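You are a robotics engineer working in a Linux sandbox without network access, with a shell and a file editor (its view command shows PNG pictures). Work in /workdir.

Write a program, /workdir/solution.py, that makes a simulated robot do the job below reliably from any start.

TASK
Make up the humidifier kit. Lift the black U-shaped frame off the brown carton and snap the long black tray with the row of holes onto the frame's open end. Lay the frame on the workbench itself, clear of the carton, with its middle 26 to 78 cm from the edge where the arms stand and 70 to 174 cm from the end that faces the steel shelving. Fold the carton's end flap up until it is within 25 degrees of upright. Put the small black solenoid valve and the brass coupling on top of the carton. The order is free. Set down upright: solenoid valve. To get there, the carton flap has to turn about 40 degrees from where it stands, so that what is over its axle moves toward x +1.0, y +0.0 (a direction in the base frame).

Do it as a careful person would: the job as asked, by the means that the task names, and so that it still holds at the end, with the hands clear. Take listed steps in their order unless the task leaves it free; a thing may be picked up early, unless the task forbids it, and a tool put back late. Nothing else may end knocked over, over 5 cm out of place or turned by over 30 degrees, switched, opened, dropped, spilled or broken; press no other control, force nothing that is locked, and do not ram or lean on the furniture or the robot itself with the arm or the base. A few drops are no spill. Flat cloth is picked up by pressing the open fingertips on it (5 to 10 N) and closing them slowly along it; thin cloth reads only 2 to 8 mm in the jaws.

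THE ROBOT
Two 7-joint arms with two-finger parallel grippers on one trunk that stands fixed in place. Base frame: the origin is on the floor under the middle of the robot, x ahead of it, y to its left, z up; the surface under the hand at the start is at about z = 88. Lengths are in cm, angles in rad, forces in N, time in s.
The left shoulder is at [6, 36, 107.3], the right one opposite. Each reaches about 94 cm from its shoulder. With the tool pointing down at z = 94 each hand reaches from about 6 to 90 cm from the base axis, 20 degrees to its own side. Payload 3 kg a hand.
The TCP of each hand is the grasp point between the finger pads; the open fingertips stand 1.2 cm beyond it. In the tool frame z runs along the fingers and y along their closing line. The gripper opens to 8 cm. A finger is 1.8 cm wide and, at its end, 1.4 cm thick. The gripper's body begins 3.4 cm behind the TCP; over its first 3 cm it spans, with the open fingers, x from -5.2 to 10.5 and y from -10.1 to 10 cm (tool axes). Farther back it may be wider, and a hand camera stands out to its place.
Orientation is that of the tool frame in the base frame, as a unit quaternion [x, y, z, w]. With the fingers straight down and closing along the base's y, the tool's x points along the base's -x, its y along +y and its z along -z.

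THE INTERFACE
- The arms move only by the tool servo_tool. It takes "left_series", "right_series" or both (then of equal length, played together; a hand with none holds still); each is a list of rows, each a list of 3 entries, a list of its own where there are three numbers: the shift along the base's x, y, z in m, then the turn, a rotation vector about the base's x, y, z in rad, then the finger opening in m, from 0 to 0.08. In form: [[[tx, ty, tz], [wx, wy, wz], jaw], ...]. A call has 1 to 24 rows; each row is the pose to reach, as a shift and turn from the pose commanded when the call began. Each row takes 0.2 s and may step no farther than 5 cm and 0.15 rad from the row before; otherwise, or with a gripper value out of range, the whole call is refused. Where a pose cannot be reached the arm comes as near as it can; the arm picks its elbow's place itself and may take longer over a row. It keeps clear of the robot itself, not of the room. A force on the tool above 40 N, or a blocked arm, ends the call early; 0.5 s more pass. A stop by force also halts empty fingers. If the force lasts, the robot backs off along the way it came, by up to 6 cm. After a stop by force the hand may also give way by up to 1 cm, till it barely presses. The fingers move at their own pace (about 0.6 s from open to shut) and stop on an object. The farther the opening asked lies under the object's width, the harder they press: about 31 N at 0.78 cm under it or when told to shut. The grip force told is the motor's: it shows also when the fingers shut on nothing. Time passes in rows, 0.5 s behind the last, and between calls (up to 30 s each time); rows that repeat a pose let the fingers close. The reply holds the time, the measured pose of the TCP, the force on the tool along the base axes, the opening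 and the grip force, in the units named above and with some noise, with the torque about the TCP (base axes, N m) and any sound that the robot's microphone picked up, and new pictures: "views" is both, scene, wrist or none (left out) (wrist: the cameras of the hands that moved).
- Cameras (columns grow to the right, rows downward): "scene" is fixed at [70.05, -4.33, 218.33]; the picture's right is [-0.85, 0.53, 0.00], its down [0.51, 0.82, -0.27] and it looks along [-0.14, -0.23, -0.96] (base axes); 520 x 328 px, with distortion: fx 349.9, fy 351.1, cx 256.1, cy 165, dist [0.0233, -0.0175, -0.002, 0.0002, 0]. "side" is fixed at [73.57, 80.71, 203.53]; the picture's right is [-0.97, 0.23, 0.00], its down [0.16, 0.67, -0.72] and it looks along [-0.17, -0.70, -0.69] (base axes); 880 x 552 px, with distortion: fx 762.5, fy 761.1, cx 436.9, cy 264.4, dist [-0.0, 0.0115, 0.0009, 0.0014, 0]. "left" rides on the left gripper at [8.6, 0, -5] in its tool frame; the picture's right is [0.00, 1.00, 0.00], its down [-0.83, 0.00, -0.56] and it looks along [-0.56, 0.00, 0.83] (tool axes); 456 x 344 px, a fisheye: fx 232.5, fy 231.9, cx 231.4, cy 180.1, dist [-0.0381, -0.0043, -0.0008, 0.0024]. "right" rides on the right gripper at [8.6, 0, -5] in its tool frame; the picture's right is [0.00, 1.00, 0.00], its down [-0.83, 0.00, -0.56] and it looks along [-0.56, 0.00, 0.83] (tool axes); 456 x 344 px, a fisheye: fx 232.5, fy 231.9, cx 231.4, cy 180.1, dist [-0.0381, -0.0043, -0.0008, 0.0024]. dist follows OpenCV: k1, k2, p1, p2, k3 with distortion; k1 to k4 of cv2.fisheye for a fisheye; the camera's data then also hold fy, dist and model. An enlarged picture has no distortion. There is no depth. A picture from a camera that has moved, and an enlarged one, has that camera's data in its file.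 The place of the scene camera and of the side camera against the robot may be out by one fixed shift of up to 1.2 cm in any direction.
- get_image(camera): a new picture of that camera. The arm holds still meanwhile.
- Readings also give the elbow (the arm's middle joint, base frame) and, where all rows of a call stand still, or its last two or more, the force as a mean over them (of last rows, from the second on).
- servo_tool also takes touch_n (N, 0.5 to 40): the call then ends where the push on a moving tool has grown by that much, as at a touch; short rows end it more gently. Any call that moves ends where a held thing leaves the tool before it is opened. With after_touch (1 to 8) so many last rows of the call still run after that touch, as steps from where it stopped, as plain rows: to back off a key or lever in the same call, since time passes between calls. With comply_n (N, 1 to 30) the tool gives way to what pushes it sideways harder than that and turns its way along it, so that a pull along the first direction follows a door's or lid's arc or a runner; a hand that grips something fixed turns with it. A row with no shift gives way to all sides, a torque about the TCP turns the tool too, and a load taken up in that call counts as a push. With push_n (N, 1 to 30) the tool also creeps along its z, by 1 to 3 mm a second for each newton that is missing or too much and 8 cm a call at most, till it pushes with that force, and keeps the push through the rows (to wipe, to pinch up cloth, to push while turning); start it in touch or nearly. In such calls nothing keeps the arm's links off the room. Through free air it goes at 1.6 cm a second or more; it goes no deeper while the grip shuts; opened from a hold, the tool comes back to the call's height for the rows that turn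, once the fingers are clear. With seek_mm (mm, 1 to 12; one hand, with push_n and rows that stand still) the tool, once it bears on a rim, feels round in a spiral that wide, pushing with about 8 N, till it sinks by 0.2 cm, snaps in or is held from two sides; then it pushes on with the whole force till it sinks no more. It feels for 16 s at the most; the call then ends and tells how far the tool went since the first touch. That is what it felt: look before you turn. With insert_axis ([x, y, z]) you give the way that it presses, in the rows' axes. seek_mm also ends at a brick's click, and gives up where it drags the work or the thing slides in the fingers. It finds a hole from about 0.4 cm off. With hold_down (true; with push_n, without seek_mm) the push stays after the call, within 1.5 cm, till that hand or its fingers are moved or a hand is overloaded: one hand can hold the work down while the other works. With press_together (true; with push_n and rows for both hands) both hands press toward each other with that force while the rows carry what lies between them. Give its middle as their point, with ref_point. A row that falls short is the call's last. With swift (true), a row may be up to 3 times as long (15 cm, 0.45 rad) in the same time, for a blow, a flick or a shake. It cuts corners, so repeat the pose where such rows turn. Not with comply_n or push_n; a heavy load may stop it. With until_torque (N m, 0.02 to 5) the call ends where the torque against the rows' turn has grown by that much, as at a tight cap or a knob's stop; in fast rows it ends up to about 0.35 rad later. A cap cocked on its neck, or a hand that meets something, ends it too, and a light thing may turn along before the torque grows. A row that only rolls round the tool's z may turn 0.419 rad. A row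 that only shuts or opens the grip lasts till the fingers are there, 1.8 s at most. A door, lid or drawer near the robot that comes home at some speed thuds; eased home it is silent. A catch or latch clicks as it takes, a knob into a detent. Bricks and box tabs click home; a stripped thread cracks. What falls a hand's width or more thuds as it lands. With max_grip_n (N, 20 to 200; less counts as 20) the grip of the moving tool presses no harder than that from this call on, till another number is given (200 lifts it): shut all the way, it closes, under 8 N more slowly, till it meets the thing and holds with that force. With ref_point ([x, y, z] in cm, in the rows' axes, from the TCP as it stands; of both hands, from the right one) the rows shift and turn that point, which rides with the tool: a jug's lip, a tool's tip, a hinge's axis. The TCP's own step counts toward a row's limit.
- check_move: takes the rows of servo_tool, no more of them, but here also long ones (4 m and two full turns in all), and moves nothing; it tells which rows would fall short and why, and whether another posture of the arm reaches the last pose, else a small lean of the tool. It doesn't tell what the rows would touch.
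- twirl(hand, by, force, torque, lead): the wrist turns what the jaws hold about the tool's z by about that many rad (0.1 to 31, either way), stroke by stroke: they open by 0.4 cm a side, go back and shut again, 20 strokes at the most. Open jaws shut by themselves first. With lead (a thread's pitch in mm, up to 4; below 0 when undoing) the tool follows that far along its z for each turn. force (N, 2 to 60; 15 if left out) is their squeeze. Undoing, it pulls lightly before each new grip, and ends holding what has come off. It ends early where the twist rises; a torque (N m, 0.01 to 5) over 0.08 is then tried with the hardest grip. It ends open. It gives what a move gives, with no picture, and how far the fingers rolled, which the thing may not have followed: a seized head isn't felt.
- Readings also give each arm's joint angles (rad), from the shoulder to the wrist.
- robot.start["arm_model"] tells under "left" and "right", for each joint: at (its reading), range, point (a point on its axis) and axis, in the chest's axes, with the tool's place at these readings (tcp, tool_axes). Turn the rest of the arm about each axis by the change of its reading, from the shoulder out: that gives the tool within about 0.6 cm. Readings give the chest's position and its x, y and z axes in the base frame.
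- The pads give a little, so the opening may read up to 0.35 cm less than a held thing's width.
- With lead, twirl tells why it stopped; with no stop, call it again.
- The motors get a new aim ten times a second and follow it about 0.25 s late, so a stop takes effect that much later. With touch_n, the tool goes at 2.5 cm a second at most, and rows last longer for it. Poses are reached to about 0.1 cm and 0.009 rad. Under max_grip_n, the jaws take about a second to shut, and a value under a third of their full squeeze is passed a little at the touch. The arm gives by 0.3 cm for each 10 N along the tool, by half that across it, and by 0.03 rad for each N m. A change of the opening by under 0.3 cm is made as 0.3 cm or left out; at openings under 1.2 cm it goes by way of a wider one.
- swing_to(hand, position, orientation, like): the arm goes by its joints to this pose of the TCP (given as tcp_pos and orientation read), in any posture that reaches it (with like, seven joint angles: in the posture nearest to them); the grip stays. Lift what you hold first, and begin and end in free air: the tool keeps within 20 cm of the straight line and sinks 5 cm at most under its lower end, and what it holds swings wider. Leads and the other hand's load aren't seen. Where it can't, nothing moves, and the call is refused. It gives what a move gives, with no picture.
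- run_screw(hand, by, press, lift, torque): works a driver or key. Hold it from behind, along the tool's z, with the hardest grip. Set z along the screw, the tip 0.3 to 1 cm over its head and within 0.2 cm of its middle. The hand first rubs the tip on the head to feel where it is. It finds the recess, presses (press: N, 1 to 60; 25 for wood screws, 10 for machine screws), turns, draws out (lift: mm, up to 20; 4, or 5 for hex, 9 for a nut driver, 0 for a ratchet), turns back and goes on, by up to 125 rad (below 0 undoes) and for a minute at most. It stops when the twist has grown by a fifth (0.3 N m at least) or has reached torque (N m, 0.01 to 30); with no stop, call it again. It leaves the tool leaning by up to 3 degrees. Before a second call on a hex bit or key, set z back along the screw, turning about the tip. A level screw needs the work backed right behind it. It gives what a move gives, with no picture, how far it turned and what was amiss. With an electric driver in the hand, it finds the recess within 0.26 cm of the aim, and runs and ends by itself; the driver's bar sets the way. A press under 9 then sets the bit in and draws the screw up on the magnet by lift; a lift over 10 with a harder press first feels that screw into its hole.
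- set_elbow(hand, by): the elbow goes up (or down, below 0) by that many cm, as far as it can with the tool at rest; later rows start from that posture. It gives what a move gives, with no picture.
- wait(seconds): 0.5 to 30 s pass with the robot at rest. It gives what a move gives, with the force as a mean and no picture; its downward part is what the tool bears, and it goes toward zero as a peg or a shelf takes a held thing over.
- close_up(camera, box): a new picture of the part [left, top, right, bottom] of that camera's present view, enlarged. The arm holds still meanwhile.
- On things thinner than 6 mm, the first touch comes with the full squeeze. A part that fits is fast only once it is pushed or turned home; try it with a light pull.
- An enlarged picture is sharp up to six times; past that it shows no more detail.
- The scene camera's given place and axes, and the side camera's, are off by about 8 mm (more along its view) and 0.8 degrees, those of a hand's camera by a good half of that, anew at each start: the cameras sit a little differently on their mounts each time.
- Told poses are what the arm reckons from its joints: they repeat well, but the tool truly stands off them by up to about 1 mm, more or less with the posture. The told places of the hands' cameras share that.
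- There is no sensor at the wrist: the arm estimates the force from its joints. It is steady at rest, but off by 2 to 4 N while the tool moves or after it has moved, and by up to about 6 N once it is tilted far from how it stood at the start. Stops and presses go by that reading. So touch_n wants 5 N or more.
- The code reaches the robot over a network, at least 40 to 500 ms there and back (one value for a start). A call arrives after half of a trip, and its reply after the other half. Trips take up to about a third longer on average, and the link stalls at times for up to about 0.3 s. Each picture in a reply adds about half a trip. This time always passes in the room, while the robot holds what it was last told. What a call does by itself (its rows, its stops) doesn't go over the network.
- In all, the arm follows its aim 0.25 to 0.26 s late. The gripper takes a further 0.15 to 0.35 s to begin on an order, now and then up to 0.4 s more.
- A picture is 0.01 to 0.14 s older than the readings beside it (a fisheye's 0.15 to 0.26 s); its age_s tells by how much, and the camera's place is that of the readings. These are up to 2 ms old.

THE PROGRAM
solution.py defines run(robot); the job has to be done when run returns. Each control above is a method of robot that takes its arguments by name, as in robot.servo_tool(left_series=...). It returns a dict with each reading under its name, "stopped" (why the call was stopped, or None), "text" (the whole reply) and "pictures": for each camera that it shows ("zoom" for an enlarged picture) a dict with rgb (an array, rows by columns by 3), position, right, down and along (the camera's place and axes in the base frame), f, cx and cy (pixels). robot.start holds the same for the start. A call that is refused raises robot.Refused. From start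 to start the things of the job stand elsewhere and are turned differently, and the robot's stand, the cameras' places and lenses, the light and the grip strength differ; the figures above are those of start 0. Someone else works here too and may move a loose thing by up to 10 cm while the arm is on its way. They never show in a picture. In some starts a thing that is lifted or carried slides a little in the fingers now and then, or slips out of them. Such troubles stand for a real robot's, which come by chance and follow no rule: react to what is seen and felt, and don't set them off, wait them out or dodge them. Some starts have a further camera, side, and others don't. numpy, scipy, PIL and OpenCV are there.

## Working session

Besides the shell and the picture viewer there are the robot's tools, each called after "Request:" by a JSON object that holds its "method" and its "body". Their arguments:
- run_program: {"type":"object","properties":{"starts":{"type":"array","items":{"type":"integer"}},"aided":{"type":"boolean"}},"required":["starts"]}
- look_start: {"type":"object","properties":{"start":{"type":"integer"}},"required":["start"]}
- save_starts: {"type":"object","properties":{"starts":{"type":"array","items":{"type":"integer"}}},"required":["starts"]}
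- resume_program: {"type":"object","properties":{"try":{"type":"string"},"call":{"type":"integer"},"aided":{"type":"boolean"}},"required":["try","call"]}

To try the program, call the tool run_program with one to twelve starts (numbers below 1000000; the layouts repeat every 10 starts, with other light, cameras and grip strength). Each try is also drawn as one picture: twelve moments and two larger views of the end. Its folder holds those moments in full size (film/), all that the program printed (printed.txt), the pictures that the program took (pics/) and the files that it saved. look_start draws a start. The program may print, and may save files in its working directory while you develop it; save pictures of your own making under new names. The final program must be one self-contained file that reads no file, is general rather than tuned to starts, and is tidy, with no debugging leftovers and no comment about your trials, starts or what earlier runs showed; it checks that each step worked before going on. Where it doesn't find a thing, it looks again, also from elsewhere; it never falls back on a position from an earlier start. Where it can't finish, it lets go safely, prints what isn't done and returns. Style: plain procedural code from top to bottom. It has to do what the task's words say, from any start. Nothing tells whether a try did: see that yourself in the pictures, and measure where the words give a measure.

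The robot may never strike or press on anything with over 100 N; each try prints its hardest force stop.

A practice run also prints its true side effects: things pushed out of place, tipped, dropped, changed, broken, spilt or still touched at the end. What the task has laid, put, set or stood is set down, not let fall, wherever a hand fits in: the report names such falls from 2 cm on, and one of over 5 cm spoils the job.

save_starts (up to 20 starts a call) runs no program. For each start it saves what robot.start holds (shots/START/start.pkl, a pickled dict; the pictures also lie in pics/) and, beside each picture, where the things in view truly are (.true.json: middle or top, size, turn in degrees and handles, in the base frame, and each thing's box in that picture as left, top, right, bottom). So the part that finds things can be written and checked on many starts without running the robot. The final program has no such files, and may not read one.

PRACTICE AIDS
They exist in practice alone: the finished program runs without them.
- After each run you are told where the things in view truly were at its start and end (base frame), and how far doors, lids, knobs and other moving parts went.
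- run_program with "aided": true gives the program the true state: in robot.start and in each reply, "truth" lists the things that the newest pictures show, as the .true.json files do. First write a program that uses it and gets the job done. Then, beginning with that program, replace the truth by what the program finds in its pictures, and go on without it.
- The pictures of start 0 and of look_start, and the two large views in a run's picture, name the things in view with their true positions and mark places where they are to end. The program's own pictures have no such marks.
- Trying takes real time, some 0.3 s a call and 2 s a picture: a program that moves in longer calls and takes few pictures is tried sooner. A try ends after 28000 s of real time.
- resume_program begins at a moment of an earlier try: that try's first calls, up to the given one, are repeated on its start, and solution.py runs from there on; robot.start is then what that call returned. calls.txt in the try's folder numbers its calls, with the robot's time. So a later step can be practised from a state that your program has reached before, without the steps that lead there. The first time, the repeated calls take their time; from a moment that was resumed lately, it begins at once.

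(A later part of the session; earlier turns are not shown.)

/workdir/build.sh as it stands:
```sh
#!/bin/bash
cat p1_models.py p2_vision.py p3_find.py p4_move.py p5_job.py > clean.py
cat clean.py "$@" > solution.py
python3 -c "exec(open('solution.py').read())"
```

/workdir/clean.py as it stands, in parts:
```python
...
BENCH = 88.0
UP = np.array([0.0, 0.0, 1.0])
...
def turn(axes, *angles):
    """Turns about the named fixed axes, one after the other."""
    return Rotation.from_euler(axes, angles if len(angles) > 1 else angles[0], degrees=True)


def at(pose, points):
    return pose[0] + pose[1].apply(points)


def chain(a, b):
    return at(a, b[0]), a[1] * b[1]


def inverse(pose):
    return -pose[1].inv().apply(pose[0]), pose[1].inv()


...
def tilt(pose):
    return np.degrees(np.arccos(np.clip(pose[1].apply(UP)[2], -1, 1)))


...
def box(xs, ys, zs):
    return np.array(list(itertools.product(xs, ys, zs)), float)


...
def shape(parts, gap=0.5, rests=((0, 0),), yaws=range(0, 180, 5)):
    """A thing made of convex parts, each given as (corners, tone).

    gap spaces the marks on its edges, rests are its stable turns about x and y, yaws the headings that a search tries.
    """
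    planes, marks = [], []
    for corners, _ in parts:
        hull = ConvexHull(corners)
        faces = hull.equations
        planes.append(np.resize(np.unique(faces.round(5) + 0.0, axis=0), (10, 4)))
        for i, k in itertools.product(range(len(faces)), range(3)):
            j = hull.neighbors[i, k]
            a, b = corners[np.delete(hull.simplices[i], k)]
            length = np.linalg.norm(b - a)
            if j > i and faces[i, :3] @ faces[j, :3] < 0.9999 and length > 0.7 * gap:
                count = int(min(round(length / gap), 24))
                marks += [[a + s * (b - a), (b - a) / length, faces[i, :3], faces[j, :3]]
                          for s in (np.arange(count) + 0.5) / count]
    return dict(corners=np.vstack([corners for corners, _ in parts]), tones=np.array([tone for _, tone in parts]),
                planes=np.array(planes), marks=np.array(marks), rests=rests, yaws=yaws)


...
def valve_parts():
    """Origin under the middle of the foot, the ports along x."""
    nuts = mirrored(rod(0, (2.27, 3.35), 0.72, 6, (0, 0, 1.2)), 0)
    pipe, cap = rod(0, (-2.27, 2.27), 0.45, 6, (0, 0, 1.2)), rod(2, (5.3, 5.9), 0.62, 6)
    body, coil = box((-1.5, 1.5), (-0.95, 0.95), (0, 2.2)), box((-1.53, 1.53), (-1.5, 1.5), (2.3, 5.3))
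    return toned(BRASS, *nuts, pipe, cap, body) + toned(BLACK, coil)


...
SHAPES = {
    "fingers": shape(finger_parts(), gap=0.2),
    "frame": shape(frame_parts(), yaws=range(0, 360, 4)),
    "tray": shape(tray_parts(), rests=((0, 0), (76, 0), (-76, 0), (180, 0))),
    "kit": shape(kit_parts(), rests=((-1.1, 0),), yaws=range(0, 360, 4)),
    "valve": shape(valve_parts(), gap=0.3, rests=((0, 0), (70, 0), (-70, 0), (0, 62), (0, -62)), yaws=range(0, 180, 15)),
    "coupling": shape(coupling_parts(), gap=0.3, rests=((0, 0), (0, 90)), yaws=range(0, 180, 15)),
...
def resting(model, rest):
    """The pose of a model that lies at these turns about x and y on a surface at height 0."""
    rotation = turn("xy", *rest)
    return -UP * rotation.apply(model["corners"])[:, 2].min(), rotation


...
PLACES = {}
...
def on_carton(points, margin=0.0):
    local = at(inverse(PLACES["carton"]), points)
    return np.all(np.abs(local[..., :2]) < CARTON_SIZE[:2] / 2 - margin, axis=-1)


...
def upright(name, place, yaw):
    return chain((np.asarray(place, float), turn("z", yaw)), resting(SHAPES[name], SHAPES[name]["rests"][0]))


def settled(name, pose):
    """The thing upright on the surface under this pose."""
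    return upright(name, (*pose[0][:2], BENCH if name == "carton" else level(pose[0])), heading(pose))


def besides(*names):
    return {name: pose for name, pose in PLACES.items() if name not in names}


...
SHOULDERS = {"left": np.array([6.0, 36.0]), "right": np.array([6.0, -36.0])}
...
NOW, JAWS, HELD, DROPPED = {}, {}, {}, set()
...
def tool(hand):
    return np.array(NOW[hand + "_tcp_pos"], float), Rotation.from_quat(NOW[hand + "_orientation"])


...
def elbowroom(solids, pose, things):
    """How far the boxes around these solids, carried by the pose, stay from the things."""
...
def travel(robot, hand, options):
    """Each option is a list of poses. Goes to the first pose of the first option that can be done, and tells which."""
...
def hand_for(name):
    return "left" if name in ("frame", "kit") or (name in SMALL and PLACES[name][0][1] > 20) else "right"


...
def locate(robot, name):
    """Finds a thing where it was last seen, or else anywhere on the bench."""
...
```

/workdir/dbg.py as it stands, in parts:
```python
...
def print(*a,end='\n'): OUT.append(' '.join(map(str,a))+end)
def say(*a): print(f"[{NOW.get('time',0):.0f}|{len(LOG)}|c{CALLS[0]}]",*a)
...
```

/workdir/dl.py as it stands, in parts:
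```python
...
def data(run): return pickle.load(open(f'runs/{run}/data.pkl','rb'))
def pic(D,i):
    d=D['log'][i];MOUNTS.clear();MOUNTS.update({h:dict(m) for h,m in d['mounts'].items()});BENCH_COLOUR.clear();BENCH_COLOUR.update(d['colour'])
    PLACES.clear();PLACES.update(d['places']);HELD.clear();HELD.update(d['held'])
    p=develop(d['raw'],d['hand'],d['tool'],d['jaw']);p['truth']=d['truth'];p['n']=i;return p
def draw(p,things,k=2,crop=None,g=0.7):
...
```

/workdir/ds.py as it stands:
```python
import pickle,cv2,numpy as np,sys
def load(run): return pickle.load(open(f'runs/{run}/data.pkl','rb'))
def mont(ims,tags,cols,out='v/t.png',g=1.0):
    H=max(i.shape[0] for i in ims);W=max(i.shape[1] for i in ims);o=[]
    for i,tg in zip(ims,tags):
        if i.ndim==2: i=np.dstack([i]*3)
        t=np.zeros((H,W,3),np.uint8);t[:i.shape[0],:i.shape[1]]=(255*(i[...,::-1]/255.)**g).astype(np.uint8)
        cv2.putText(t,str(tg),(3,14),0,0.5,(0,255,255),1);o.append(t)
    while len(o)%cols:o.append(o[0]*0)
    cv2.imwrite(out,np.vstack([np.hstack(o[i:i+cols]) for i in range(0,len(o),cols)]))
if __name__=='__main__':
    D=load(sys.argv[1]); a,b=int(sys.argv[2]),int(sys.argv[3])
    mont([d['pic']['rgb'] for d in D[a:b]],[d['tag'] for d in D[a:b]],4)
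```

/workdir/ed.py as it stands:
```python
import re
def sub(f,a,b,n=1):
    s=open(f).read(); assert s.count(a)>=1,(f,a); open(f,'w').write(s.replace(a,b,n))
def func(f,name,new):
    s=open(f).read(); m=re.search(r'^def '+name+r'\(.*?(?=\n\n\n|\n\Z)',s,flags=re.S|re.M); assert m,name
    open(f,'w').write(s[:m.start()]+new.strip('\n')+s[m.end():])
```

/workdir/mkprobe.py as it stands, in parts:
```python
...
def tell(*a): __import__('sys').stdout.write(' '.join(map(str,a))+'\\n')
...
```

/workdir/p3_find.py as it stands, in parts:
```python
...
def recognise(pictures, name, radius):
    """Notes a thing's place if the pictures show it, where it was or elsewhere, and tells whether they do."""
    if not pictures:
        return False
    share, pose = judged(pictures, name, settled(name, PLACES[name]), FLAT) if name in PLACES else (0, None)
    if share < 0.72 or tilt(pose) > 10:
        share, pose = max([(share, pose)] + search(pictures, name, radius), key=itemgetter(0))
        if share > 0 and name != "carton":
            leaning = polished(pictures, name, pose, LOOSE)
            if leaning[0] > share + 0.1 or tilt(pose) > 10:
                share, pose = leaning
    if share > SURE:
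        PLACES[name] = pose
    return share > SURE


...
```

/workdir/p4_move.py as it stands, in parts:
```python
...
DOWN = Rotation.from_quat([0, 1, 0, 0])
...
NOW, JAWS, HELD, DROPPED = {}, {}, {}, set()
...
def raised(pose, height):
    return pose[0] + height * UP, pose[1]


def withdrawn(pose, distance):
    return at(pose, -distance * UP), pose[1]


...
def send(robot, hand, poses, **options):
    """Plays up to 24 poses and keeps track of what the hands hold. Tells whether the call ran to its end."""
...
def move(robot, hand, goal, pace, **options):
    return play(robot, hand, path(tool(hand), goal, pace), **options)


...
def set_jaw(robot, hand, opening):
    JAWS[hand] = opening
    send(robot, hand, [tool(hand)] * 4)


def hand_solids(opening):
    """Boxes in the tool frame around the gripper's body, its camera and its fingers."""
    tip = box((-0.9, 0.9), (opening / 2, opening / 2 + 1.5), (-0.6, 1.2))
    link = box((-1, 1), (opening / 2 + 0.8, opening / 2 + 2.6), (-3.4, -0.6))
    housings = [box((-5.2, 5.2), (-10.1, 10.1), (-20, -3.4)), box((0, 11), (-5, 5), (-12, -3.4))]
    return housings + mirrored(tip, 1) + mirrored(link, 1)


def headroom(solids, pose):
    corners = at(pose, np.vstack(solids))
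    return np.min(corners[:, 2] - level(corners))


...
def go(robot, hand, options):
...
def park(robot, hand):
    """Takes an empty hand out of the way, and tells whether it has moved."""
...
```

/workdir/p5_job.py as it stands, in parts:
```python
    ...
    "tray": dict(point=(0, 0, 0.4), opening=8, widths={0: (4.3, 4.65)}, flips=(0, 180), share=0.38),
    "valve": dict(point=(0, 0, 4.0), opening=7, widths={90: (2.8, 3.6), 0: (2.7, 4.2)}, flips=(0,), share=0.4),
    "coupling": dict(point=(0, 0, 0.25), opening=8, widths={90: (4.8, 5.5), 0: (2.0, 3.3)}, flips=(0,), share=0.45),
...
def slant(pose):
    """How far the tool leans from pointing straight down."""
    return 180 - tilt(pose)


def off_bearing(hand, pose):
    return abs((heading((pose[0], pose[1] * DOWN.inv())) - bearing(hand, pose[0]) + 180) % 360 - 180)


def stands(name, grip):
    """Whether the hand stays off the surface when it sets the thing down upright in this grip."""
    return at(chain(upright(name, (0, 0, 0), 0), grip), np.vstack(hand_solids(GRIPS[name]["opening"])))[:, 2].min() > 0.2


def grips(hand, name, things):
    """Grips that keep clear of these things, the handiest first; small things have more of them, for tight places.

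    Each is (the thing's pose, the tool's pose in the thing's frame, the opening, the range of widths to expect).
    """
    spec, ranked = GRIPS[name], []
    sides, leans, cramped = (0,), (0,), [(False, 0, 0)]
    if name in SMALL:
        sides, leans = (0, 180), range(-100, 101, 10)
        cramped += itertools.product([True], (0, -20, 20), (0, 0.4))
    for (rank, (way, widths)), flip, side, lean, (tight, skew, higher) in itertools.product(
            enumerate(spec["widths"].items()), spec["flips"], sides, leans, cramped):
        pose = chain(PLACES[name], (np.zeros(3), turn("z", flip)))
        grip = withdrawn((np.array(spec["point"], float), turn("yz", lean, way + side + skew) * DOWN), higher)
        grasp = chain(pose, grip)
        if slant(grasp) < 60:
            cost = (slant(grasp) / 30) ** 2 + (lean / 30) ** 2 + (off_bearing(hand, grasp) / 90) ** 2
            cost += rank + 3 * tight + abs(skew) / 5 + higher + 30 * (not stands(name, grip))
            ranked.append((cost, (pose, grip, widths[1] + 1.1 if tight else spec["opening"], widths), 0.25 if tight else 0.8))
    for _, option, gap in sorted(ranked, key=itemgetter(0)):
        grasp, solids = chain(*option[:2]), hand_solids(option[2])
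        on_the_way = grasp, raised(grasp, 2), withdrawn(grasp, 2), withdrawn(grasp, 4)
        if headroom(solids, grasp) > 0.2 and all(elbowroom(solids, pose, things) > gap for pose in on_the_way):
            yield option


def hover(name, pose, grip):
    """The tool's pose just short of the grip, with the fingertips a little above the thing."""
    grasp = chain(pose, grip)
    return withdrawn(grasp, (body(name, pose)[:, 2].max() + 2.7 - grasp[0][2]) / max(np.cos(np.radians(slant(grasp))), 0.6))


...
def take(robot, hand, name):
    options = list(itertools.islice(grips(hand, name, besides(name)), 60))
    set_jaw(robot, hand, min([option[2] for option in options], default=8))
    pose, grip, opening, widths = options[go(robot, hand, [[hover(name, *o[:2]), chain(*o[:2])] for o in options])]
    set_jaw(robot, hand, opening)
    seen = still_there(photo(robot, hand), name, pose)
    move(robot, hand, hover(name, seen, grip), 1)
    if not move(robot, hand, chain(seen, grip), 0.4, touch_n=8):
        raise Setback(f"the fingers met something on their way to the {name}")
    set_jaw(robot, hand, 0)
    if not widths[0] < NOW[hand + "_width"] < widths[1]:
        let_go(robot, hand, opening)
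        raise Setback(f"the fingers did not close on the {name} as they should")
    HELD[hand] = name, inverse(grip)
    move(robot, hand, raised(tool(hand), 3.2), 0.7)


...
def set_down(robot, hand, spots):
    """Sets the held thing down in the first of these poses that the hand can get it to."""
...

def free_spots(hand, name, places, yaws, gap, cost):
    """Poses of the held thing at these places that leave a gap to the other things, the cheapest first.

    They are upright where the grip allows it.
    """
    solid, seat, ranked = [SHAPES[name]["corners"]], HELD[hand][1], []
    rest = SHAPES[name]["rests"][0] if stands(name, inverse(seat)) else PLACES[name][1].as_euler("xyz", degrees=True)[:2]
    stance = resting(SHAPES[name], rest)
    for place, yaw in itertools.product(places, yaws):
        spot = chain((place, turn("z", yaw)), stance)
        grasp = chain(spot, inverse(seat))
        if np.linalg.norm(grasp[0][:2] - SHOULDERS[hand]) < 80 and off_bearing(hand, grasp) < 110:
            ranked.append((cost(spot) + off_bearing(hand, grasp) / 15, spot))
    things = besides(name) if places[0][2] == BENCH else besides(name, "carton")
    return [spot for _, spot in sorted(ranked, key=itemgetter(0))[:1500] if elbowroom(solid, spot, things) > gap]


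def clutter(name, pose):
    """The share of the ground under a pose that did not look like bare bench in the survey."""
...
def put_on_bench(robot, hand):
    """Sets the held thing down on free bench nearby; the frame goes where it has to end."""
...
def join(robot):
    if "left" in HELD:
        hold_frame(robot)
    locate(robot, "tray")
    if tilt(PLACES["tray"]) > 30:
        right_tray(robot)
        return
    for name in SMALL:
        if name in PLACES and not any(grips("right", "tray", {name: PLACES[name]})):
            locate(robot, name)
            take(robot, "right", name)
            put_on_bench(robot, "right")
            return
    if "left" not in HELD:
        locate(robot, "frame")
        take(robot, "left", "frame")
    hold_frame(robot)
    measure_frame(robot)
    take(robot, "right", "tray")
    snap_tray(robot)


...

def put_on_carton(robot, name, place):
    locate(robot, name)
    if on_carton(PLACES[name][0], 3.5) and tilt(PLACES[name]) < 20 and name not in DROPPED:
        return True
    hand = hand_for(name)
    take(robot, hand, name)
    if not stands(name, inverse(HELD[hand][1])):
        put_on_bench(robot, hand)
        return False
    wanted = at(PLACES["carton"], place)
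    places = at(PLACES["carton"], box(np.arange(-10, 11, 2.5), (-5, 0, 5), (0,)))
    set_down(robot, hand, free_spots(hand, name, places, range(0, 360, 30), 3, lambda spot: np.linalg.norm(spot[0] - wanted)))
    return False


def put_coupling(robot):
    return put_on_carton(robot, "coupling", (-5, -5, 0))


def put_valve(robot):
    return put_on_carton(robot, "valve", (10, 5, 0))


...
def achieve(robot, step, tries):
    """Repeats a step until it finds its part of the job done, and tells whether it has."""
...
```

```bash
cd /workdir && cat > e31.py <<'EOF'
from ed import sub, func
sub('p1_models.py','planes=np.array(planes), marks=np.array(marks), rests=rests, yaws=yaws)',
    'planes=np.array(planes), marks=np.array(marks), rests=[turn("xy", *rest) for rest in rests], yaws=yaws)')
sub('p1_models.py','''    "valve": shape(valve_parts(), gap=0.3, rests=((0, 0), (70, 0), (-70, 0), (0, 62), (0, -62)), yaws=range(0, 180, 15)),''',
'''    "valve": shape(valve_parts(), gap=0.3, rests=((0, 0), (70, 0), (-70, 0), (90, 0), (-90, 0), (0, 62), (0, -62)),
                   yaws=range(0, 180, 15)),''')
func('p2_vision.py','resting','''def resting(model, rotation):
    """The pose of a model that lies turned like this on a surface at height 0."""
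    return -UP * rotation.apply(model["corners"])[:, 2].min(), rotation
''')
sub('p5_job.py','point=(0, 0, 4.0)','point=(0, 0, 4.3)')
sub('p5_job.py','def grips(hand, name, things):','def grips(hand, name, place, things):')
sub('p5_job.py','pose = chain(PLACES[name], (np.zeros(3), turn("z", flip)))','pose = chain(place, (np.zeros(3), turn("z", flip)))')
sub('p5_job.py','grips(hand, name, besides(name))','grips(hand, name, PLACES[name], besides(name))')
sub('p5_job.py','grips("right", "tray", {name: PLACES[name]})','grips("right", "tray", PLACES["tray"], {name: PLACES[name]})')
func('p5_job.py','free_spots','''def free_spots(hand, name, places, yaws, gap, cost):
    """Poses of the held thing at these places that leave a gap to the other things, the cheapest first.

    They are upright if the grip allows it, and else turned so that a better grip comes in handy.
    """
    model, ranked = SHAPES[name], []
    grip = better = inverse(HELD[hand][1])
    stance = resting(model, model["rests"][0] if stands(name, grip) else PLACES[name][1])
    if not stands(name, grip):
        better = next(grips(hand, name, (places[0] + stance[0], stance[1]), {}), (None, grip))[1]
    for place, yaw in itertools.product(places, yaws):
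        spot = chain((place, turn("z", yaw)), stance)
        grasp = chain(spot, grip)
        if np.linalg.norm(grasp[0][:2] - SHOULDERS[hand]) < 80 and off_bearing(hand, grasp) < 110:
            ranked.append((cost(spot) + off_bearing(hand, chain(spot, better)) / 15, spot))
    things = besides(name) if places[0][2] == BENCH else besides(name, "carton")
    return [spot for _, spot in sorted(ranked, key=itemgetter(0))[:1500] if elbowroom([model["corners"]], spot, things) > gap]
''')
func('p5_job.py','put_on_carton','''def put_on_carton(robot, name, place, most_tilt):
    locate(robot, name)
    if on_carton(PLACES[name][0], 3.5) and tilt(PLACES[name]) < most_tilt and name not in DROPPED:
        return True
    hand, wanted = hand_for(name), at(PLACES["carton"], place)
    take(robot, hand, name)
    if tilt(PLACES[name]) > most_tilt and not stands(name, inverse(HELD[hand][1])):
        put_on_bench(robot, hand)
        return False
    # Drawn in first, the load doesn't pass over the frame that lies beyond the carton.
    travel(robot, hand, [[(np.minimum(tool(hand)[0], (wanted[0], np.inf, np.inf)), tool(hand)[1])]])
    places = at(PLACES["carton"], box(np.arange(-10, 11, 2.5), (-5, 0, 5), (0,)))
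    set_down(robot, hand, free_spots(hand, name, places, range(0, 360, 30), 3, lambda spot: np.linalg.norm(spot[0] - wanted)))
    return False
''')
sub('p5_job.py','"coupling", (-5, -5, 0))','"coupling", (-5, -5, 0), 180)')
sub('p5_job.py','"valve", (10, 5, 0))','"valve", (7.5, 5, 0), 15)')
EOF
python3 e31.py && ./build.sh && grep -n "resting\|rests" clean.py | cut -c1-150; grep -n "c21[0-9]\]" runs/030_start40/log.txt | head -3; sed -n '200,208p' runs/030_start40/calls.txt | cut -c1-150
cat > t31.py <<'EOF'
from dl import *
PLACES['carton']=upright('carton',(45.5,-2,88),0);PLACES['kit']=upright('kit',(79.5,0,88),0)
for rest in SHAPES['valve']['rests'][1::2]:
  for yaw in range(0,360,45):
    ps=chain((np.array([70.,-40,88]),turn('z',yaw)),resting(SHAPES['valve'],rest));PLACES['valve']=ps
    o=list(itertools.islice(grips('right','valve',ps,besides('valve')),60))
    print(round(tilt(ps)),yaw,[(round(slant(chain(*x[:2]))),round(slant(x[1])),round(off_bearing('right',chain(*x[:2]))),int(stands('valve',x[1]))) for x in o[:3]],sum(stands('valve',x[1]) for x in o),len(o))
EOF
python3 t31.py
```

```text
75:def shape(parts, gap=0.5, rests=((0, 0),), yaws=range(0, 180, 5)):
78:    gap spaces the marks on its edges, rests are its stable turns about x and y, yaws the headings that a search tries.
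94:                planes=np.array(planes), marks=np.array(marks), rests=[turn("xy", *rest) for rest in rests], yaws=yaws)
161:    "tray": shape(tray_parts(), rests=((0, 0), (76, 0), (-76, 0), (180, 0))),
162:    "kit": shape(kit_parts(), rests=((-1.1, 0),), yaws=range(0, 360, 4)),
163:    "valve": shape(valve_parts(), gap=0.3, rests=((0, 0), (70, 0), (-70, 0), (90, 0), (-90, 0), (0, 62), (0, -62)),
165:    "coupling": shape(coupling_parts(), gap=0.3, rests=((0, 0), (0, 90)), yaws=range(0, 180, 15)),
364:def resting(model, rotation):
370:    """How a resting model looks from above: groups of points, each with a map to read, and which must exceed which."""
371:    pose = resting(model, rest)
399:    """The likeliest poses of a thing that rests at this level within radius of the middle."""
410:    for rest in model["rests"]:
453:    return chain((np.asarray(place, float), turn("z", yaw)), resting(SHAPES[name], SHAPES[name]["rests"][0]))
486:    """The best fits, unlike each other, of a thing that rests within this radius of the pictures' aims."""
901:    stance = resting(model, model["rests"][0] if stands(name, grip) else PLACES[name][1])
31:[374|38|c215] rec valve 13 True [0.55, 0.39, 0.55, 0.87] [81.63, -29.3, 89.83] [92.4, 0.1, 60.8] err[-0.1, 0.06, -0.3] y61.0 t90 5s
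200 352.0 s servo_tool
201 353.8 s servo_tool
202 354.1 s check_move
203 355.9 s servo_tool
204 358.1 s servo_tool
205 358.3 s check_move
206 361.0 s servo_tool
207 362.2 s servo_tool
208 362.6 s check_move
70 0 [(40, 30, 83, 1), (50, 20, 83, 1), (20, 50, 97, 1)] 19 54
70 45 [(40, 30, 39, 1), (50, 20, 39, 1), (20, 50, 141, 1)] 19 54
70 90 [(40, 30, 3, 1), (50, 20, 3, 1), (40, 30, 3, 1)] 19 54
70 135 [(40, 30, 46, 1), (20, 50, 134, 1), (40, 30, 46, 1)] 18 53
70 180 [(40, 30, 90, 1), (50, 20, 90, 1), (20, 50, 90, 1)] 19 54
70 225 [(20, 50, 44, 1), (10, 60, 44, 1), (40, 30, 136, 1)] 19 54
70 270 [(20, 50, 4, 1), (10, 60, 4, 1), (0, 70, 4, 1)] 19 54
70 315 [(20, 50, 51, 1), (10, 60, 51, 1), (40, 30, 129, 1)] 19 54
90 0 [(20, 70, 98, 1), (40, 50, 82, 0), (30, 60, 82, 0)] 1 14
90 45 [(20, 70, 141, 1), (40, 50, 39, 0), (30, 60, 39, 0)] 1 14
90 90 [(20, 70, 177, 1), (40, 50, 3, 0), (30, 60, 3, 0)] 1 14
90 135 [(20, 70, 134, 1), (40, 50, 46, 0), (30, 60, 46, 0)] 1 14
90 180 [(20, 70, 90, 1), (40, 50, 90, 0), (30, 60, 90, 0)] 1 14
90 225 [(20, 70, 44, 1), (0, 90, 44, 0), (40, 50, 136, 0)] 1 14
90 270 [(20, 70, 4, 1), (0, 90, 4, 0), (10, 80, 4, 0)] 1 14
90 315 [(20, 70, 52, 1), (0, 90, 52, 0), (40, 50, 128, 0)] 1 14
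62 0 [(32, 30, 3, 1), (42, 20, 3, 1), (52, 10, 3, 1)] 52 60
62 45 [(32, 30, 46, 1), (42, 20, 46, 1), (52, 10, 46, 1)] 52 60
62 90 [(32, 30, 90, 1), (32, 30, 90, 1), (22, 40, 90, 1)] 52 60
62 135 [(32, 30, 44, 1), (22, 40, 44, 1), (12, 50, 44, 1)] 52 60
62 180 [(32, 30, 4, 1), (22, 40, 4, 1), (12, 50, 4, 1)] 52 60
62 225 [(32, 30, 51, 1), (22, 40, 51, 1), (12, 50, 51, 1)] 52 60
62 270 [(32, 30, 83, 1), (42, 20, 83, 1), (32, 30, 97, 1)] 52 60
62 315 [(32, 30, 39, 1), (42, 20, 39, 1), (52, 10, 39, 1)] 52 60
```

```bash
cd /workdir && cat > e12.py <<'EOF'
def probe(robot):
    PLACES['valve']=settled('valve',(tool('right')[0],PLACES['valve'][1]));DROPPED.add('valve')
    tell(achieve(robot,put_valve,6));achieve(robot,finish,2)
EOF
python3 mkprobe.py 030_start40 35 e12.py
```

```text
(no output)
```

Request:
{"method": "resume_program", "body": {"try": "030_start40", "call": 203, "aided": true}}

```text
start 40: the program ran to its end; ended at 491 s after 81 calls; force stops 0; side effects: none; picture: runs/031_start40/film.png
truly, at the start (base frame, cm): new pad frame middle [53.0, -4.8, 95.8], turned 180.0 degrees; grey workbench top [82.0, -35.0, 88.0], turned -90.0 degrees; carton flap middle [31.1, -2.0, 89.7], turned to 45.0 degrees (shut 0.0, open 170.0); brass coupling middle [67.0, -82.8, 89.4], turned 117.0 degrees; water panel carton middle [50.1, -2.0, 90.5], turned 0.0 degrees; solenoid valve middle [78.6, -31.0, 90.9], turned 80.0 degrees; clean distribution tray middle [55.0, -35.0, 90.5], turned 0.0 degrees; tuck tongue middle [30.1, -2.0, 91.9], turned to -0.0 degrees (shut 0.0, open 95.0)
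truly, at the end (base frame, cm): new pad frame middle [87.3, 4.0, 91.2], turned -165.0 degrees; grey workbench top [82.0, -35.0, 88.0], turned -90.0 degrees; carton flap middle [32.4, -2.0, 90.3], turned to 18.5 degrees (shut 0.0, open 170.0); brass coupling middle [67.0, -82.8, 89.4], turned 117.0 degrees; water panel carton middle [50.6, -2.0, 90.5], turned 0.0 degrees; solenoid valve middle [57.9, 3.0, 95.9], turned 30.0 degrees; ink pad middle [65.4, 48.5, 88.6], turned -90.0 degrees; cleaning cloth middle [45.5, 70.4, 88.3], its own corners [[31.1, 83.5, 88.3], [32.5, 56.7, 88.6], [59.7, 57.8, 88.1], [59.0, 84.4, 88.3]], 96% lying open
truly, parts that move: carton flap turns from 0 (shut) to 170 (open) degrees: 45 at the start, 18.5 to 45 on the way, 18.5 at the end; tuck tongue turns from 0 (shut) to 95 (open) degrees: -0 at the start, -0 to 0.2 on the way, 0.2 at the end; ink pad lid turns from 0 (shut) to 180 (open) degrees: 180 at the start, 180 to 180 on the way, 180 at the end; parcel scale tare button slides from 0 (shut) to 2 (open) mm: -0 at the start, -0 to -0 on the way, -0 at the end; power switch turns from 0 (shut) to 70 (open) degrees: 0 at the start, 0 to 0 on the way, 0 at the end; humidity dial turns from 0 (shut) to 270 (open) degrees: 0 at the start, 0 to 0 on the way, 0 at the end
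True
Setback: the valve slipped out of the hand.
```

```bash
cd /workdir && cut -c1-190 runs/031_start40/log.txt
```

```text
[373|3|c11] rec valve 13 True [0.85, 0.56, 0.34, 0.89] [81.61, -29.3, 89.88] [92.8, 0.7, 60.8] err[-0.12, 0.06, -0.26] y61.0 t90 6s
[390|4|c25] hover valve 0.84 [0.03, 0.09, 0.0]  err[-0.12, 0.1, -0.26] y61.0 t90
[398|4|c29] took valve w 3.21 g 35.8 slant 7 lean 100
[402|4|c31] STOP right stopped in row 13 (right hand): the held thing left the tool; the commanded [74.5, -34.31, 92.72]
Setback: the valve slipped out of the hand.
[420|7|c42] rec valve 13 True [0.77, 0.51, 0.37, 0.81] [75.69, -29.62, 89.94] [-95.0, -1.4, 164.8] err[0.01, 0.05, -0.32] y-16.0 t90 7s
[436|8|c47] hover valve 0.63 [-0.05, 0.11, -0.0]  err[-0.01, 0.15, -0.32] y-16.0 t90
[443|8|c51] took valve w 3.21 g 36.6 slant 25 lean 70
[460|8|c65] down False -0.05 w 3.21
[464|8|c67] set valve [58.0, 2.86, 93.0] [0.0, 0.0, -150.0]
[485|11|c79] rec valve 13 True 0.84 [58.17, 2.65, 93.0] [0.0, -0.0, -149.5] err[0.27, -0.35, 0.05] y30.0 t0 0s
[491|11|c81] real 138
```

View /workdir/runs/031_start40/film.png

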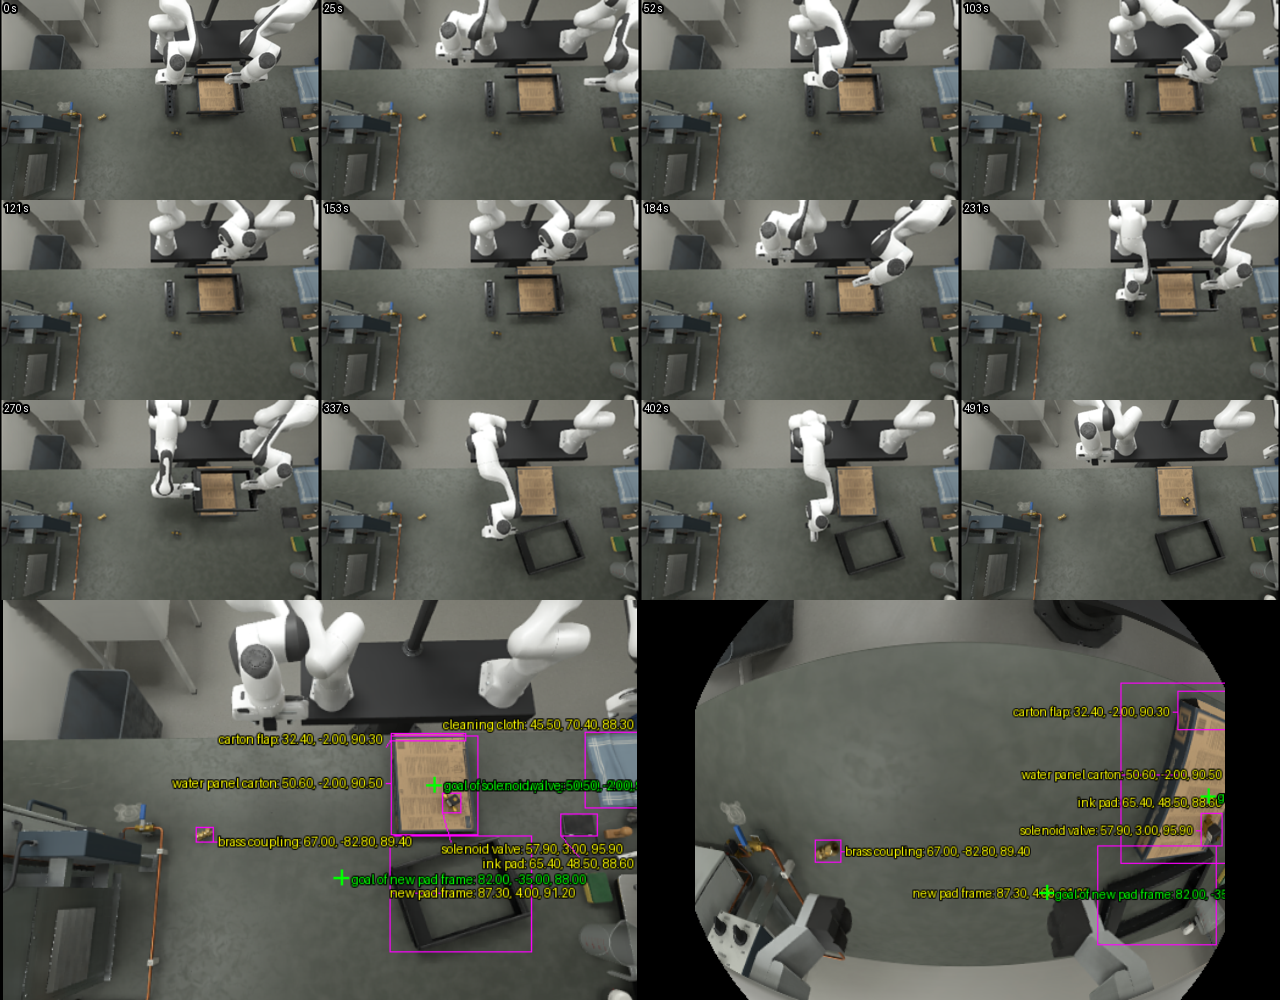

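```bash
cd /workdir && cat > e32.py <<'EOF'
from ed import sub
sub('p3_find.py','if leaning[0] > share + 0.1 or tilt(pose) > 10:','if leaning[0] > share + 0.1:')
EOF
python3 e32.py; grep -n "rec valve" runs/029_start52/log.txt | head -3 | cut -c1-120; grep -n "rec kit" runs/029_start52/log.txt | head -1 | cut -c1-120
cat > e13.py <<'EOF'
def grab(robot,test):
    locate(robot,'valve');os=[o for o in grips('right','valve',PLACES['valve'],besides('valve')) if test(o)][:30]
    set_jaw(robot,'right',os[0][2]);o=os[go(robot,'right',[[hover('valve',*o[:2]),chain(*o[:2])] for o in os])]
    move(robot,'right',chain(*o[:2]),.5);set_jaw(robot,'right',0);HELD['right']='valve',inverse(o[1]);move(robot,'right',raised(tool('right'),3.2),.7)
def lay(robot,x,y,rest,yaws):
    st=resting(SHAPES['valve'],rest);g=inverse(HELD['right'][1])
    spots=[chain((np.array([x,y,88.]),turn('z',a)),st) for a in yaws]
    spots=sorted([s for s in spots if headroom(hand_solids(5),chain(s,g))>-0.1],key=lambda s:off_bearing('right',chain(s,g)))
    set_down(robot,'right',spots)
def truth(robot):
    send(robot,'right',[tool('right')]*2,views='both');t=NOW['truth'];t={o['name']:o for o in (t['things'] if isinstance(t,dict) else t)}.get('solenoid valve')
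    return t and (t['centre'],t['yaw'],t['tilt'])
def probe(robot):
  for x,y,cap in ((74,-34,0),(50,-24,20),(40,-60,-40),(68,-55,100)):
    try:
        grab(robot,lambda o:abs(slant(o[1])-70)<1 and o[3][1]<4 and o[2]>6)
        g=inverse(HELD['right'][1]);rests=[r for r in SHAPES['valve']['rests'][3:5] if slant((0,r*g[1]))<30]
        lay(robot,58,-50,rests[0],range(0,360,15))
        grab(robot,lambda o:slant(chain(*o[:2]))<12)
        now=PLACES['valve'][1].apply(UP);a=cap-np.degrees(np.arctan2(now[1],now[0]))
        lay(robot,x,y,PLACES['valve'][1],[a,a+20,a-20]);park(robot,'right')
        tell('laid',truth(robot));say('=== laid')
        tell(achieve(robot,put_valve,5),truth(robot))
    except Exception as e: tell(repr(e));achieve(robot,put_valve,5)
EOF
```

```text
5:[62|10|c41] rec valve 34 True [0.86, 0.51, 0.38, 0.87] [54.93, -48.04, 88.0] [-0.0, 0.0, 160.9] 48s
26:[309|34|c189] rec valve 13 True 0.8 [54.81, -48.11, 88.0] [-0.0, -0.0, 160.1] 0s
31:[357|38|c215] rec valve 13 True 0.9 [55.62, 3.36, 93.0] [0.0, -0.0, 120.4] 0s
25:[290|31|c178] rec kit 13 True 0.82 [80.39, -0.15, 91.17] [-1.1, 0.0, 0.2] 0s
```

```bash
cd /workdir && python3 mkprobe.py 029_start52 31 e13.py
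```

```text
(no output)
```

Request:
{"method": "resume_program", "body": {"try": "029_start52", "call": 178, "aided": true}}

```text
start 52: the program ran to its end; ended at 458 s after 101 calls; force stops 0; side effects: none; picture: runs/032_start52/film.png
truly, at the start (base frame, cm): new pad frame middle [48.0, -4.8, 95.8], turned 180.0 degrees; grey workbench top [77.0, -35.0, 88.0], turned -90.0 degrees; carton flap middle [26.1, -2.0, 89.7], turned to 45.0 degrees (shut 0.0, open 170.0); brass coupling middle [36.0, -64.9, 89.4], turned -34.0 degrees; water panel carton middle [45.1, -2.0, 90.5], turned 0.0 degrees; solenoid valve middle [54.9, -47.7, 90.9], turned -19.0 degrees; clean distribution tray middle [50.0, -35.0, 90.5], turned 0.0 degrees
truly, at the end (base frame, cm): new pad frame middle [80.3, -0.1, 91.2], turned -180.0 degrees; grey workbench top [77.0, -35.0, 88.0], turned -90.0 degrees; carton flap middle [27.4, -1.9, 90.3], turned to 18.5 degrees (shut 0.0, open 170.0); brass coupling middle [36.0, -64.9, 89.4], turned -34.0 degrees; water panel carton middle [45.6, -1.9, 90.5], turned 0.0 degrees; solenoid valve middle [53.4, 3.5, 95.9], turned -60.0 degrees; tuck tongue middle [27.5, -1.9, 92.7], turned to 0.3 degrees (shut 0.0, open 95.0); clean distribution tray middle [80.4, -17.7, 91.6], turned 0.0 degrees; ink pad middle [60.4, 48.5, 88.6], turned -90.0 degrees; rubber stamp middle [64.0, 60.0, 91.9], turned -86.0 degrees; cleaning cloth middle [40.5, 70.4, 88.3], its own corners [[26.1, 83.5, 88.3], [27.5, 56.7, 88.6], [54.7, 57.8, 88.1], [54.0, 84.4, 88.3]], 96% lying open; ink pad lid middle [67.8, 48.5, 88.2], turned to 180.0 degrees (shut 0.0, open 180.0)
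truly, parts that move: carton flap turns from 0 (shut) to 170 (open) degrees: 45 at the start, 18.4 to 45 on the way, 18.5 at the end; ink pad lid turns from 0 (shut) to 180 (open) degrees: 180 at the start, 180 to 180 on the way, 180 at the end; tuck tongue turns from 0 (shut) to 95 (open) degrees: -0 at the start, -0 to 0.3 on the way, 0.3 at the end; parcel scale tare button slides from 0 (shut) to 2 (open) mm: -0 at the start, -0 to -0 on the way, -0 at the end; power switch turns from 0 (shut) to 70 (open) degrees: 0 at the start, 0 to 0 on the way, 0 at the end
IndexError('list index out of range')
IndexError('list index out of range')
IndexError('list index out of range')
IndexError('list index out of range')
```

```bash
cd /workdir && cat > t32.py <<'EOF'
from dl import *
PLACES['carton']=upright('carton',(45.5,-2,88),0);PLACES['kit']=upright('kit',(79.5,0,88),0)
ps=upright('valve',(54.9,-47.7,88),160);PLACES['valve']=ps
print(sorted({(round(slant(o[1])),o[2],o[3]) for o in grips('right','valve',ps,besides('valve'))}))
EOF
python3 t32.py
```

```text
[(0, 4.7, (2.8, 3.6)), (0, 5.300000000000001, (2.7, 4.2)), (0, 7, (2.7, 4.2)), (0, 7, (2.8, 3.6)), (10, 4.7, (2.8, 3.6)), (10, 5.300000000000001, (2.7, 4.2)), (10, 7, (2.7, 4.2)), (10, 7, (2.8, 3.6)), (20, 4.7, (2.8, 3.6)), (20, 5.300000000000001, (2.7, 4.2)), (20, 7, (2.7, 4.2)), (20, 7, (2.8, 3.6)), (30, 4.7, (2.8, 3.6)), (30, 5.300000000000001, (2.7, 4.2)), (30, 7, (2.7, 4.2)), (30, 7, (2.8, 3.6)), (40, 4.7, (2.8, 3.6)), (40, 5.300000000000001, (2.7, 4.2)), (40, 7, (2.7, 4.2)), (40, 7, (2.8, 3.6)), (50, 4.7, (2.8, 3.6)), (50, 5.300000000000001, (2.7, 4.2)), (50, 7, (2.7, 4.2)), (50, 7, (2.8, 3.6)), (60, 4.7, (2.8, 3.6)), (60, 5.300000000000001, (2.7, 4.2)), (60, 7, (2.7, 4.2)), (60, 7, (2.8, 3.6))]
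```

```bash
cd /workdir && python3 - <<'EOF'
s=open('e13.py').read()
s=s.replace("""os=[o for o in grips('right','valve',PLACES['valve'],besides('valve')) if test(o)][:30]""",
"""os=[o for o in grips('right','valve',PLACES['valve'],besides('valve')) if test(o)][:30] if test else sorted([o for o in [(PLACES['valve'],withdrawn((np.array([0,0,4.3]),turn('yz',l,90+s)*DOWN),.4),7) for l in (70,-70) for s in (0,180)] if headroom(hand_solids(7),chain(*o[:2]))>.1],key=lambda o:off_bearing('right',chain(*o[:2])))""")
s=s.replace("grab(robot,lambda o:abs(slant(o[1])-70)<1 and o[3][1]<4 and o[2]>6)","grab(robot,None)")
open('e13.py','w').write(s)
EOF
python3 mkprobe.py 029_start52 31 e13.py
```

```text
(no output)
```

Request:
{"method": "resume_program", "body": {"try": "029_start52", "call": 178, "aided": true}}

```text
start 52: the program ran to its end; ended at 2613 s after 1374 calls; force stops 0; side effects: solenoid tipped; picture: runs/033_start52/film.png
truly, at the start (base frame, cm): new pad frame middle [48.0, -4.8, 95.8], turned 180.0 degrees; grey workbench top [77.0, -35.0, 88.0], turned -90.0 degrees; carton flap middle [26.1, -2.0, 89.7], turned to 45.0 degrees (shut 0.0, open 170.0); brass coupling middle [36.0, -64.9, 89.4], turned -34.0 degrees; water panel carton middle [45.1, -2.0, 90.5], turned 0.0 degrees; solenoid valve middle [54.9, -47.7, 90.9], turned -19.0 degrees; clean distribution tray middle [50.0, -35.0, 90.5], turned 0.0 degrees
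truly, at the end (base frame, cm): new pad frame middle [80.3, -0.1, 91.2], turned -180.0 degrees; grey workbench top [77.0, -35.0, 88.0], turned -90.0 degrees; carton flap middle [27.4, -1.9, 90.3], turned to 18.5 degrees (shut 0.0, open 170.0); brass coupling middle [36.0, -64.9, 89.4], turned -34.0 degrees; water panel carton middle [45.6, -1.9, 90.5], turned 0.0 degrees; solenoid valve middle [47.1, 0.6, 95.5], turned -143.0 degrees; sponge middle [82.0, 50.0, 89.6]; parcel scale tare button middle [82.2, 60.8, 92.6], slid to -0.0 (shut 0.0, open 0.2); measuring jug middle [100.0, 47.5, 95.2], turned 5.0 degrees; ink pad lid middle [67.8, 48.5, 88.2], turned to 180.0 degrees (shut 0.0, open 180.0); marker pen middle [72.0, 61.0, 88.9], turned -78.0 degrees; ink pad middle [60.4, 48.5, 88.6], turned -90.0 degrees; rubber stamp middle [64.0, 60.0, 91.9], turned -86.0 degrees; nail brush middle [71.0, 71.5, 89.7], turned -10.0 degrees; parcel scale middle [99.0, 70.5, 90.2], turned -90.0 degrees; dial middle [116.0, 49.0, 92.8], turned to 0.0 degrees (shut 0.0, open 355.0)
truly, parts that move: carton flap turns from 0 (shut) to 170 (open) degrees: 45 at the start, 18.5 to 45 on the way, 18.5 at the end; ink pad lid turns from 0 (shut) to 180 (open) degrees: 180 at the start, 180 to 180 on the way, 180 at the end; power switch turns from 0 (shut) to 70 (open) degrees: 0 at the start, 0 to 0 on the way, 0 at the end; water valve lever turns from 0 (shut) to 90 (open) degrees: 0 at the start, 0 to 0 on the way, 0 at the end; blower switch turns from 0 (shut) to 70 (open) degrees: 0 at the start, 0 to 0 on the way, 0 at the end; tuck tongue turns from 0 (shut) to 95 (open) degrees: 0.3 at the start, 0.3 to 0.3 on the way, 0.3 at the end; parcel scale tare button slides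 from 0 (shut) to 2 (open) mm: -0 at the start, -0 to -0 on the way, -0 at the end; spray bottle trigger turns from 0 (shut) to 20 (open) degrees: -0 at the start, -0 to -0 on the way, -0 at the end
Setback('the valve slipped out of the hand')
Setback('the valve is not to be seen')
Setback('the valve is not to be seen')
Setback('the valve is not to be seen')
 is not to be seen.
Setback: the valve is not to be seen.
Setback: the valve is not to be seen.
Setback: the valve is not to be seen.
Setback: the valve is not to be seen.
Setback: the valve is not to be seen.
Setback: the valve is not to be seen.
Setback: the valve is not to be seen.
Setback: the valve is not to be seen.
Setback: the valve is not to be seen.
Setback: the valve is not to be seen.
```

```bash
cd /workdir && head -24 runs/033_start52/log.txt | cut -c1-190; python3 - <<'EOF'
import pickle
d=pickle.load(open('/workdir/runs/033_start52/data.pkl','rb'))
print([ (i,l['truth'].get('solenoid valve')) for i,l in enumerate(d['log'])][3:6]); print([e[1:4] for e in d['ev'] if e[0]=='recognise'][:8])
EOF
```

```text
[309|3|c11] rec valve 13 True 0.82 [54.82, -48.11, 88.0] [0.0, -0.0, 160.5] err[-0.08, -0.41, 0.05] y-19.0 t0 0s
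[326|3|c19] STOP right stopped in row 17 (right hand): the held thing left the tool; the commanded [54.0, -48.66, 94.44]
[343|6|c29] rec valve 13 False [0.36, 0.46, 0.35, 0.5]  6s
[368|10|c47] rec valve 34 True [0.66, 0.53, 0.48, 0.74] [63.27, -64.66, 89.5] [-90.0, -0.0, 90.1] err[0.72, -1.06, -1.0] y-147.0 t117 8s
[391|13|c57] rec valve 13 False [0.26, 0.26, 0.26, 0.28]  5s
[419|17|c74] rec valve 34 True [0.58, 0.44, 0.44, 0.68] [81.14, 45.17, 89.5] [-90.0, -0.0, 4.5] err[21.31, 111.71, -1.0] y-147.0 t117 10s
[442|20|c87] rec valve 13 False [0.3, 0.18, 0.18, 0.31]  6s
Setback: the valve is not to be seen.
[462|23|c100] rec valve 13 False [0.24, 0.19, 0.17, 0.28]  5s
[487|27|c118] rec valve 34 True [0.67, 0.67, 0.53, 0.68] [63.27, -64.66, 89.5] [-90.0, -0.0, 90.3] err[0.72, -1.07, -1.0] y-147.0 t117 8s
[511|30|c128] rec valve 13 True [0.33, 0.26, 0.24, 0.53] [61.8, -62.63, 88.5] [-5.9, -52.8, 39.4] err[0.2, -0.27, -0.22] y-147.0 t117 5s
[525|31|c133] hover valve 0.23 [-0.1, -0.24, -0.0]  err[0.06, -0.46, -0.22] y-147.0 t117
Setback: the valve is no longer where it was.
[542|34|c143] rec valve 13 False [0.18, 0.17, 0.19, 0.24]  6s
[568|38|c161] rec valve 34 True [0.66, 0.53, 0.48, 0.73] [63.27, -64.71, 89.5] [-90.0, -0.0, 88.2] err[0.72, -1.02, -1.0] y-147.0 t117 9s
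[591|41|c171] rec valve 13 True [0.25, 0.33, 0.23, 0.51] [61.87, -62.55, 88.66] [-3.1, -55.8, 36.3] err[0.22, -0.26, -0.18] y-147.0 t117 5s
[605|42|c176] hover valve 0.23 [-0.2, -0.18, -0.0]  err[0.02, -0.44, -0.18] y-147.0 t117
[612|42|c180] STOP right stopped in row 5 (right hand): the held thing left the tool; the commanded  [58.83, -64.45, 94.31]
Setback: the valve slipped out of the hand.
[633|45|c192] rec valve 13 False [0.24, 0.23, 0.24, 0.22]  6s
[658|49|c210] rec valve 34 True [0.67, 0.56, 0.67, 0.74] [63.86, -64.19, 89.5] [-90.0, -0.0, 91.5] err[0.71, -1.06, -1.0] y-148.0 t117 9s
[682|52|c220] rec valve 13 True [0.27, 0.33, 0.26, 0.52] [62.47, -62.23, 88.56] [-3.8, -56.4, 36.0] err[0.18, -0.32, -0.31] y-148.0 t117 5s
[695|53|c225] hover valve 0.26 [0.1, -0.22, -0.0]  err[0.22, -0.44, -0.31] y-148.0 t117
Setback: the valve is no longer where it was.
[(3, {'name': 'solenoid valve', 'centre': [59.6, -63.6, 90.5], 'size': [6.8, 4.0, 5.9], 'yaw': -147.0, 'tilt': 117, 'foot_top_z': [86.2, 94.9]}), (4, {'name': 'solenoid valve', 'centre': [59.6, -63.6, 90.5], 'size': [6.8, 4.0, 5.9], 'yaw': -147.0, 'tilt': 117, 'foot_top_z': [86.2, 94.9]}), (5, {'name': 'solenoid valve', 'centre': [59.6, -63.6, 90.5], 'size': [6.8, 4.0, 5.9], 'yaw': -147.0, 'tilt': 117, 'foot_top_z': [86.2, 94.9]})]
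[('valve', 13, [0, 1, 2]), ('valve', 13, [3, 4, 5]), ('valve', 34, [6, 7, 8, 9]), ('valve', 13, [10, 11, 12]), ('valve', 34, [13, 14, 15, 16]), ('valve', 13, [17, 18, 19]), ('valve', 13, [20, 21, 22]), ('valve', 34, [23, 24, 25, 26])]
```

```bash
cd /workdir && sed -n '10,22p' runs/033_start52/calls.txt | cut -c1-100; sed -n '188,199p' runs/033_start52/calls.txt | cut -c1-100; grep -nE "took|set |down" runs/033_start52/log.txt | head; python3 - <<'EOF'
import pickle
d=pickle.load(open('/workdir/runs/033_start52/data.pkl','rb'))
last=None
for i,l in enumerate(d['log']):
    t=l['truth'].get('solenoid valve')
    if t and (t['centre'],t['tilt'])!=last: last=(t['centre'],t['tilt']);print(i,last,t['yaw'])
EOF
cat > t33.py <<'EOF'
from dl import *
ims=[]
for run,ids in (('033_start52',(0,1,2,10,11,12)),('031_start40',(0,1,2,3)),('030_start57',(40,41))):
    D=data(run)
    for i in ids:
        p=pic(D,i);t=p['truth']['solenoid valve']
        ims.append(draw(p,{},k=3,crop=(t['centre'],150)))
cv2.imwrite('/tmp/a.png',np.vstack([np.hstack(ims[:6]),np.hstack(ims[6:])])[...,::-1])
EOF
python3 t33.py
```

```text
10 12.5 s check_move
11 16.9 s servo_tool
12 17.9 s servo_tool
13 18.1 s check_move
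14 21.1 s servo_tool
15 22.1 s servo_tool
16 22.2 s check_move
17 22.3 s check_move
18 22.4 s check_move
19 24.8 s servo_tool
20 25.8 s servo_tool
21 26.0 s check_move
22 30.2 s servo_tool
188 307.7 s servo_tool
189 308.7 s servo_tool
190 310.6 s servo_tool
191 310.8 s check_move
192 315.0 s servo_tool
193 318.4 s servo_tool
194 320.6 s servo_tool
195 322.2 s servo_tool
196 322.3 s check_move
197 326.0 s servo_tool
198 328.2 s servo_tool
199 328.4 s check_move
29:[779|64|c273] took valve w 3.11 g 47.6 slant 25 lean 30
30:[792|64|c279] down False 2.06 w 3.11
31:[796|64|c281] set valve [53.11, 3.32, 93.0] [0.0, 0.0, 30.0]
0 ([54.9, -47.7, 90.9], 0) -19.0
3 ([59.6, -63.6, 90.5], 117) -147.0
42 ([60.2, -63.2, 90.5], 117) -148.0
64 ([47.1, 0.6, 95.5], 117) -143.0
```

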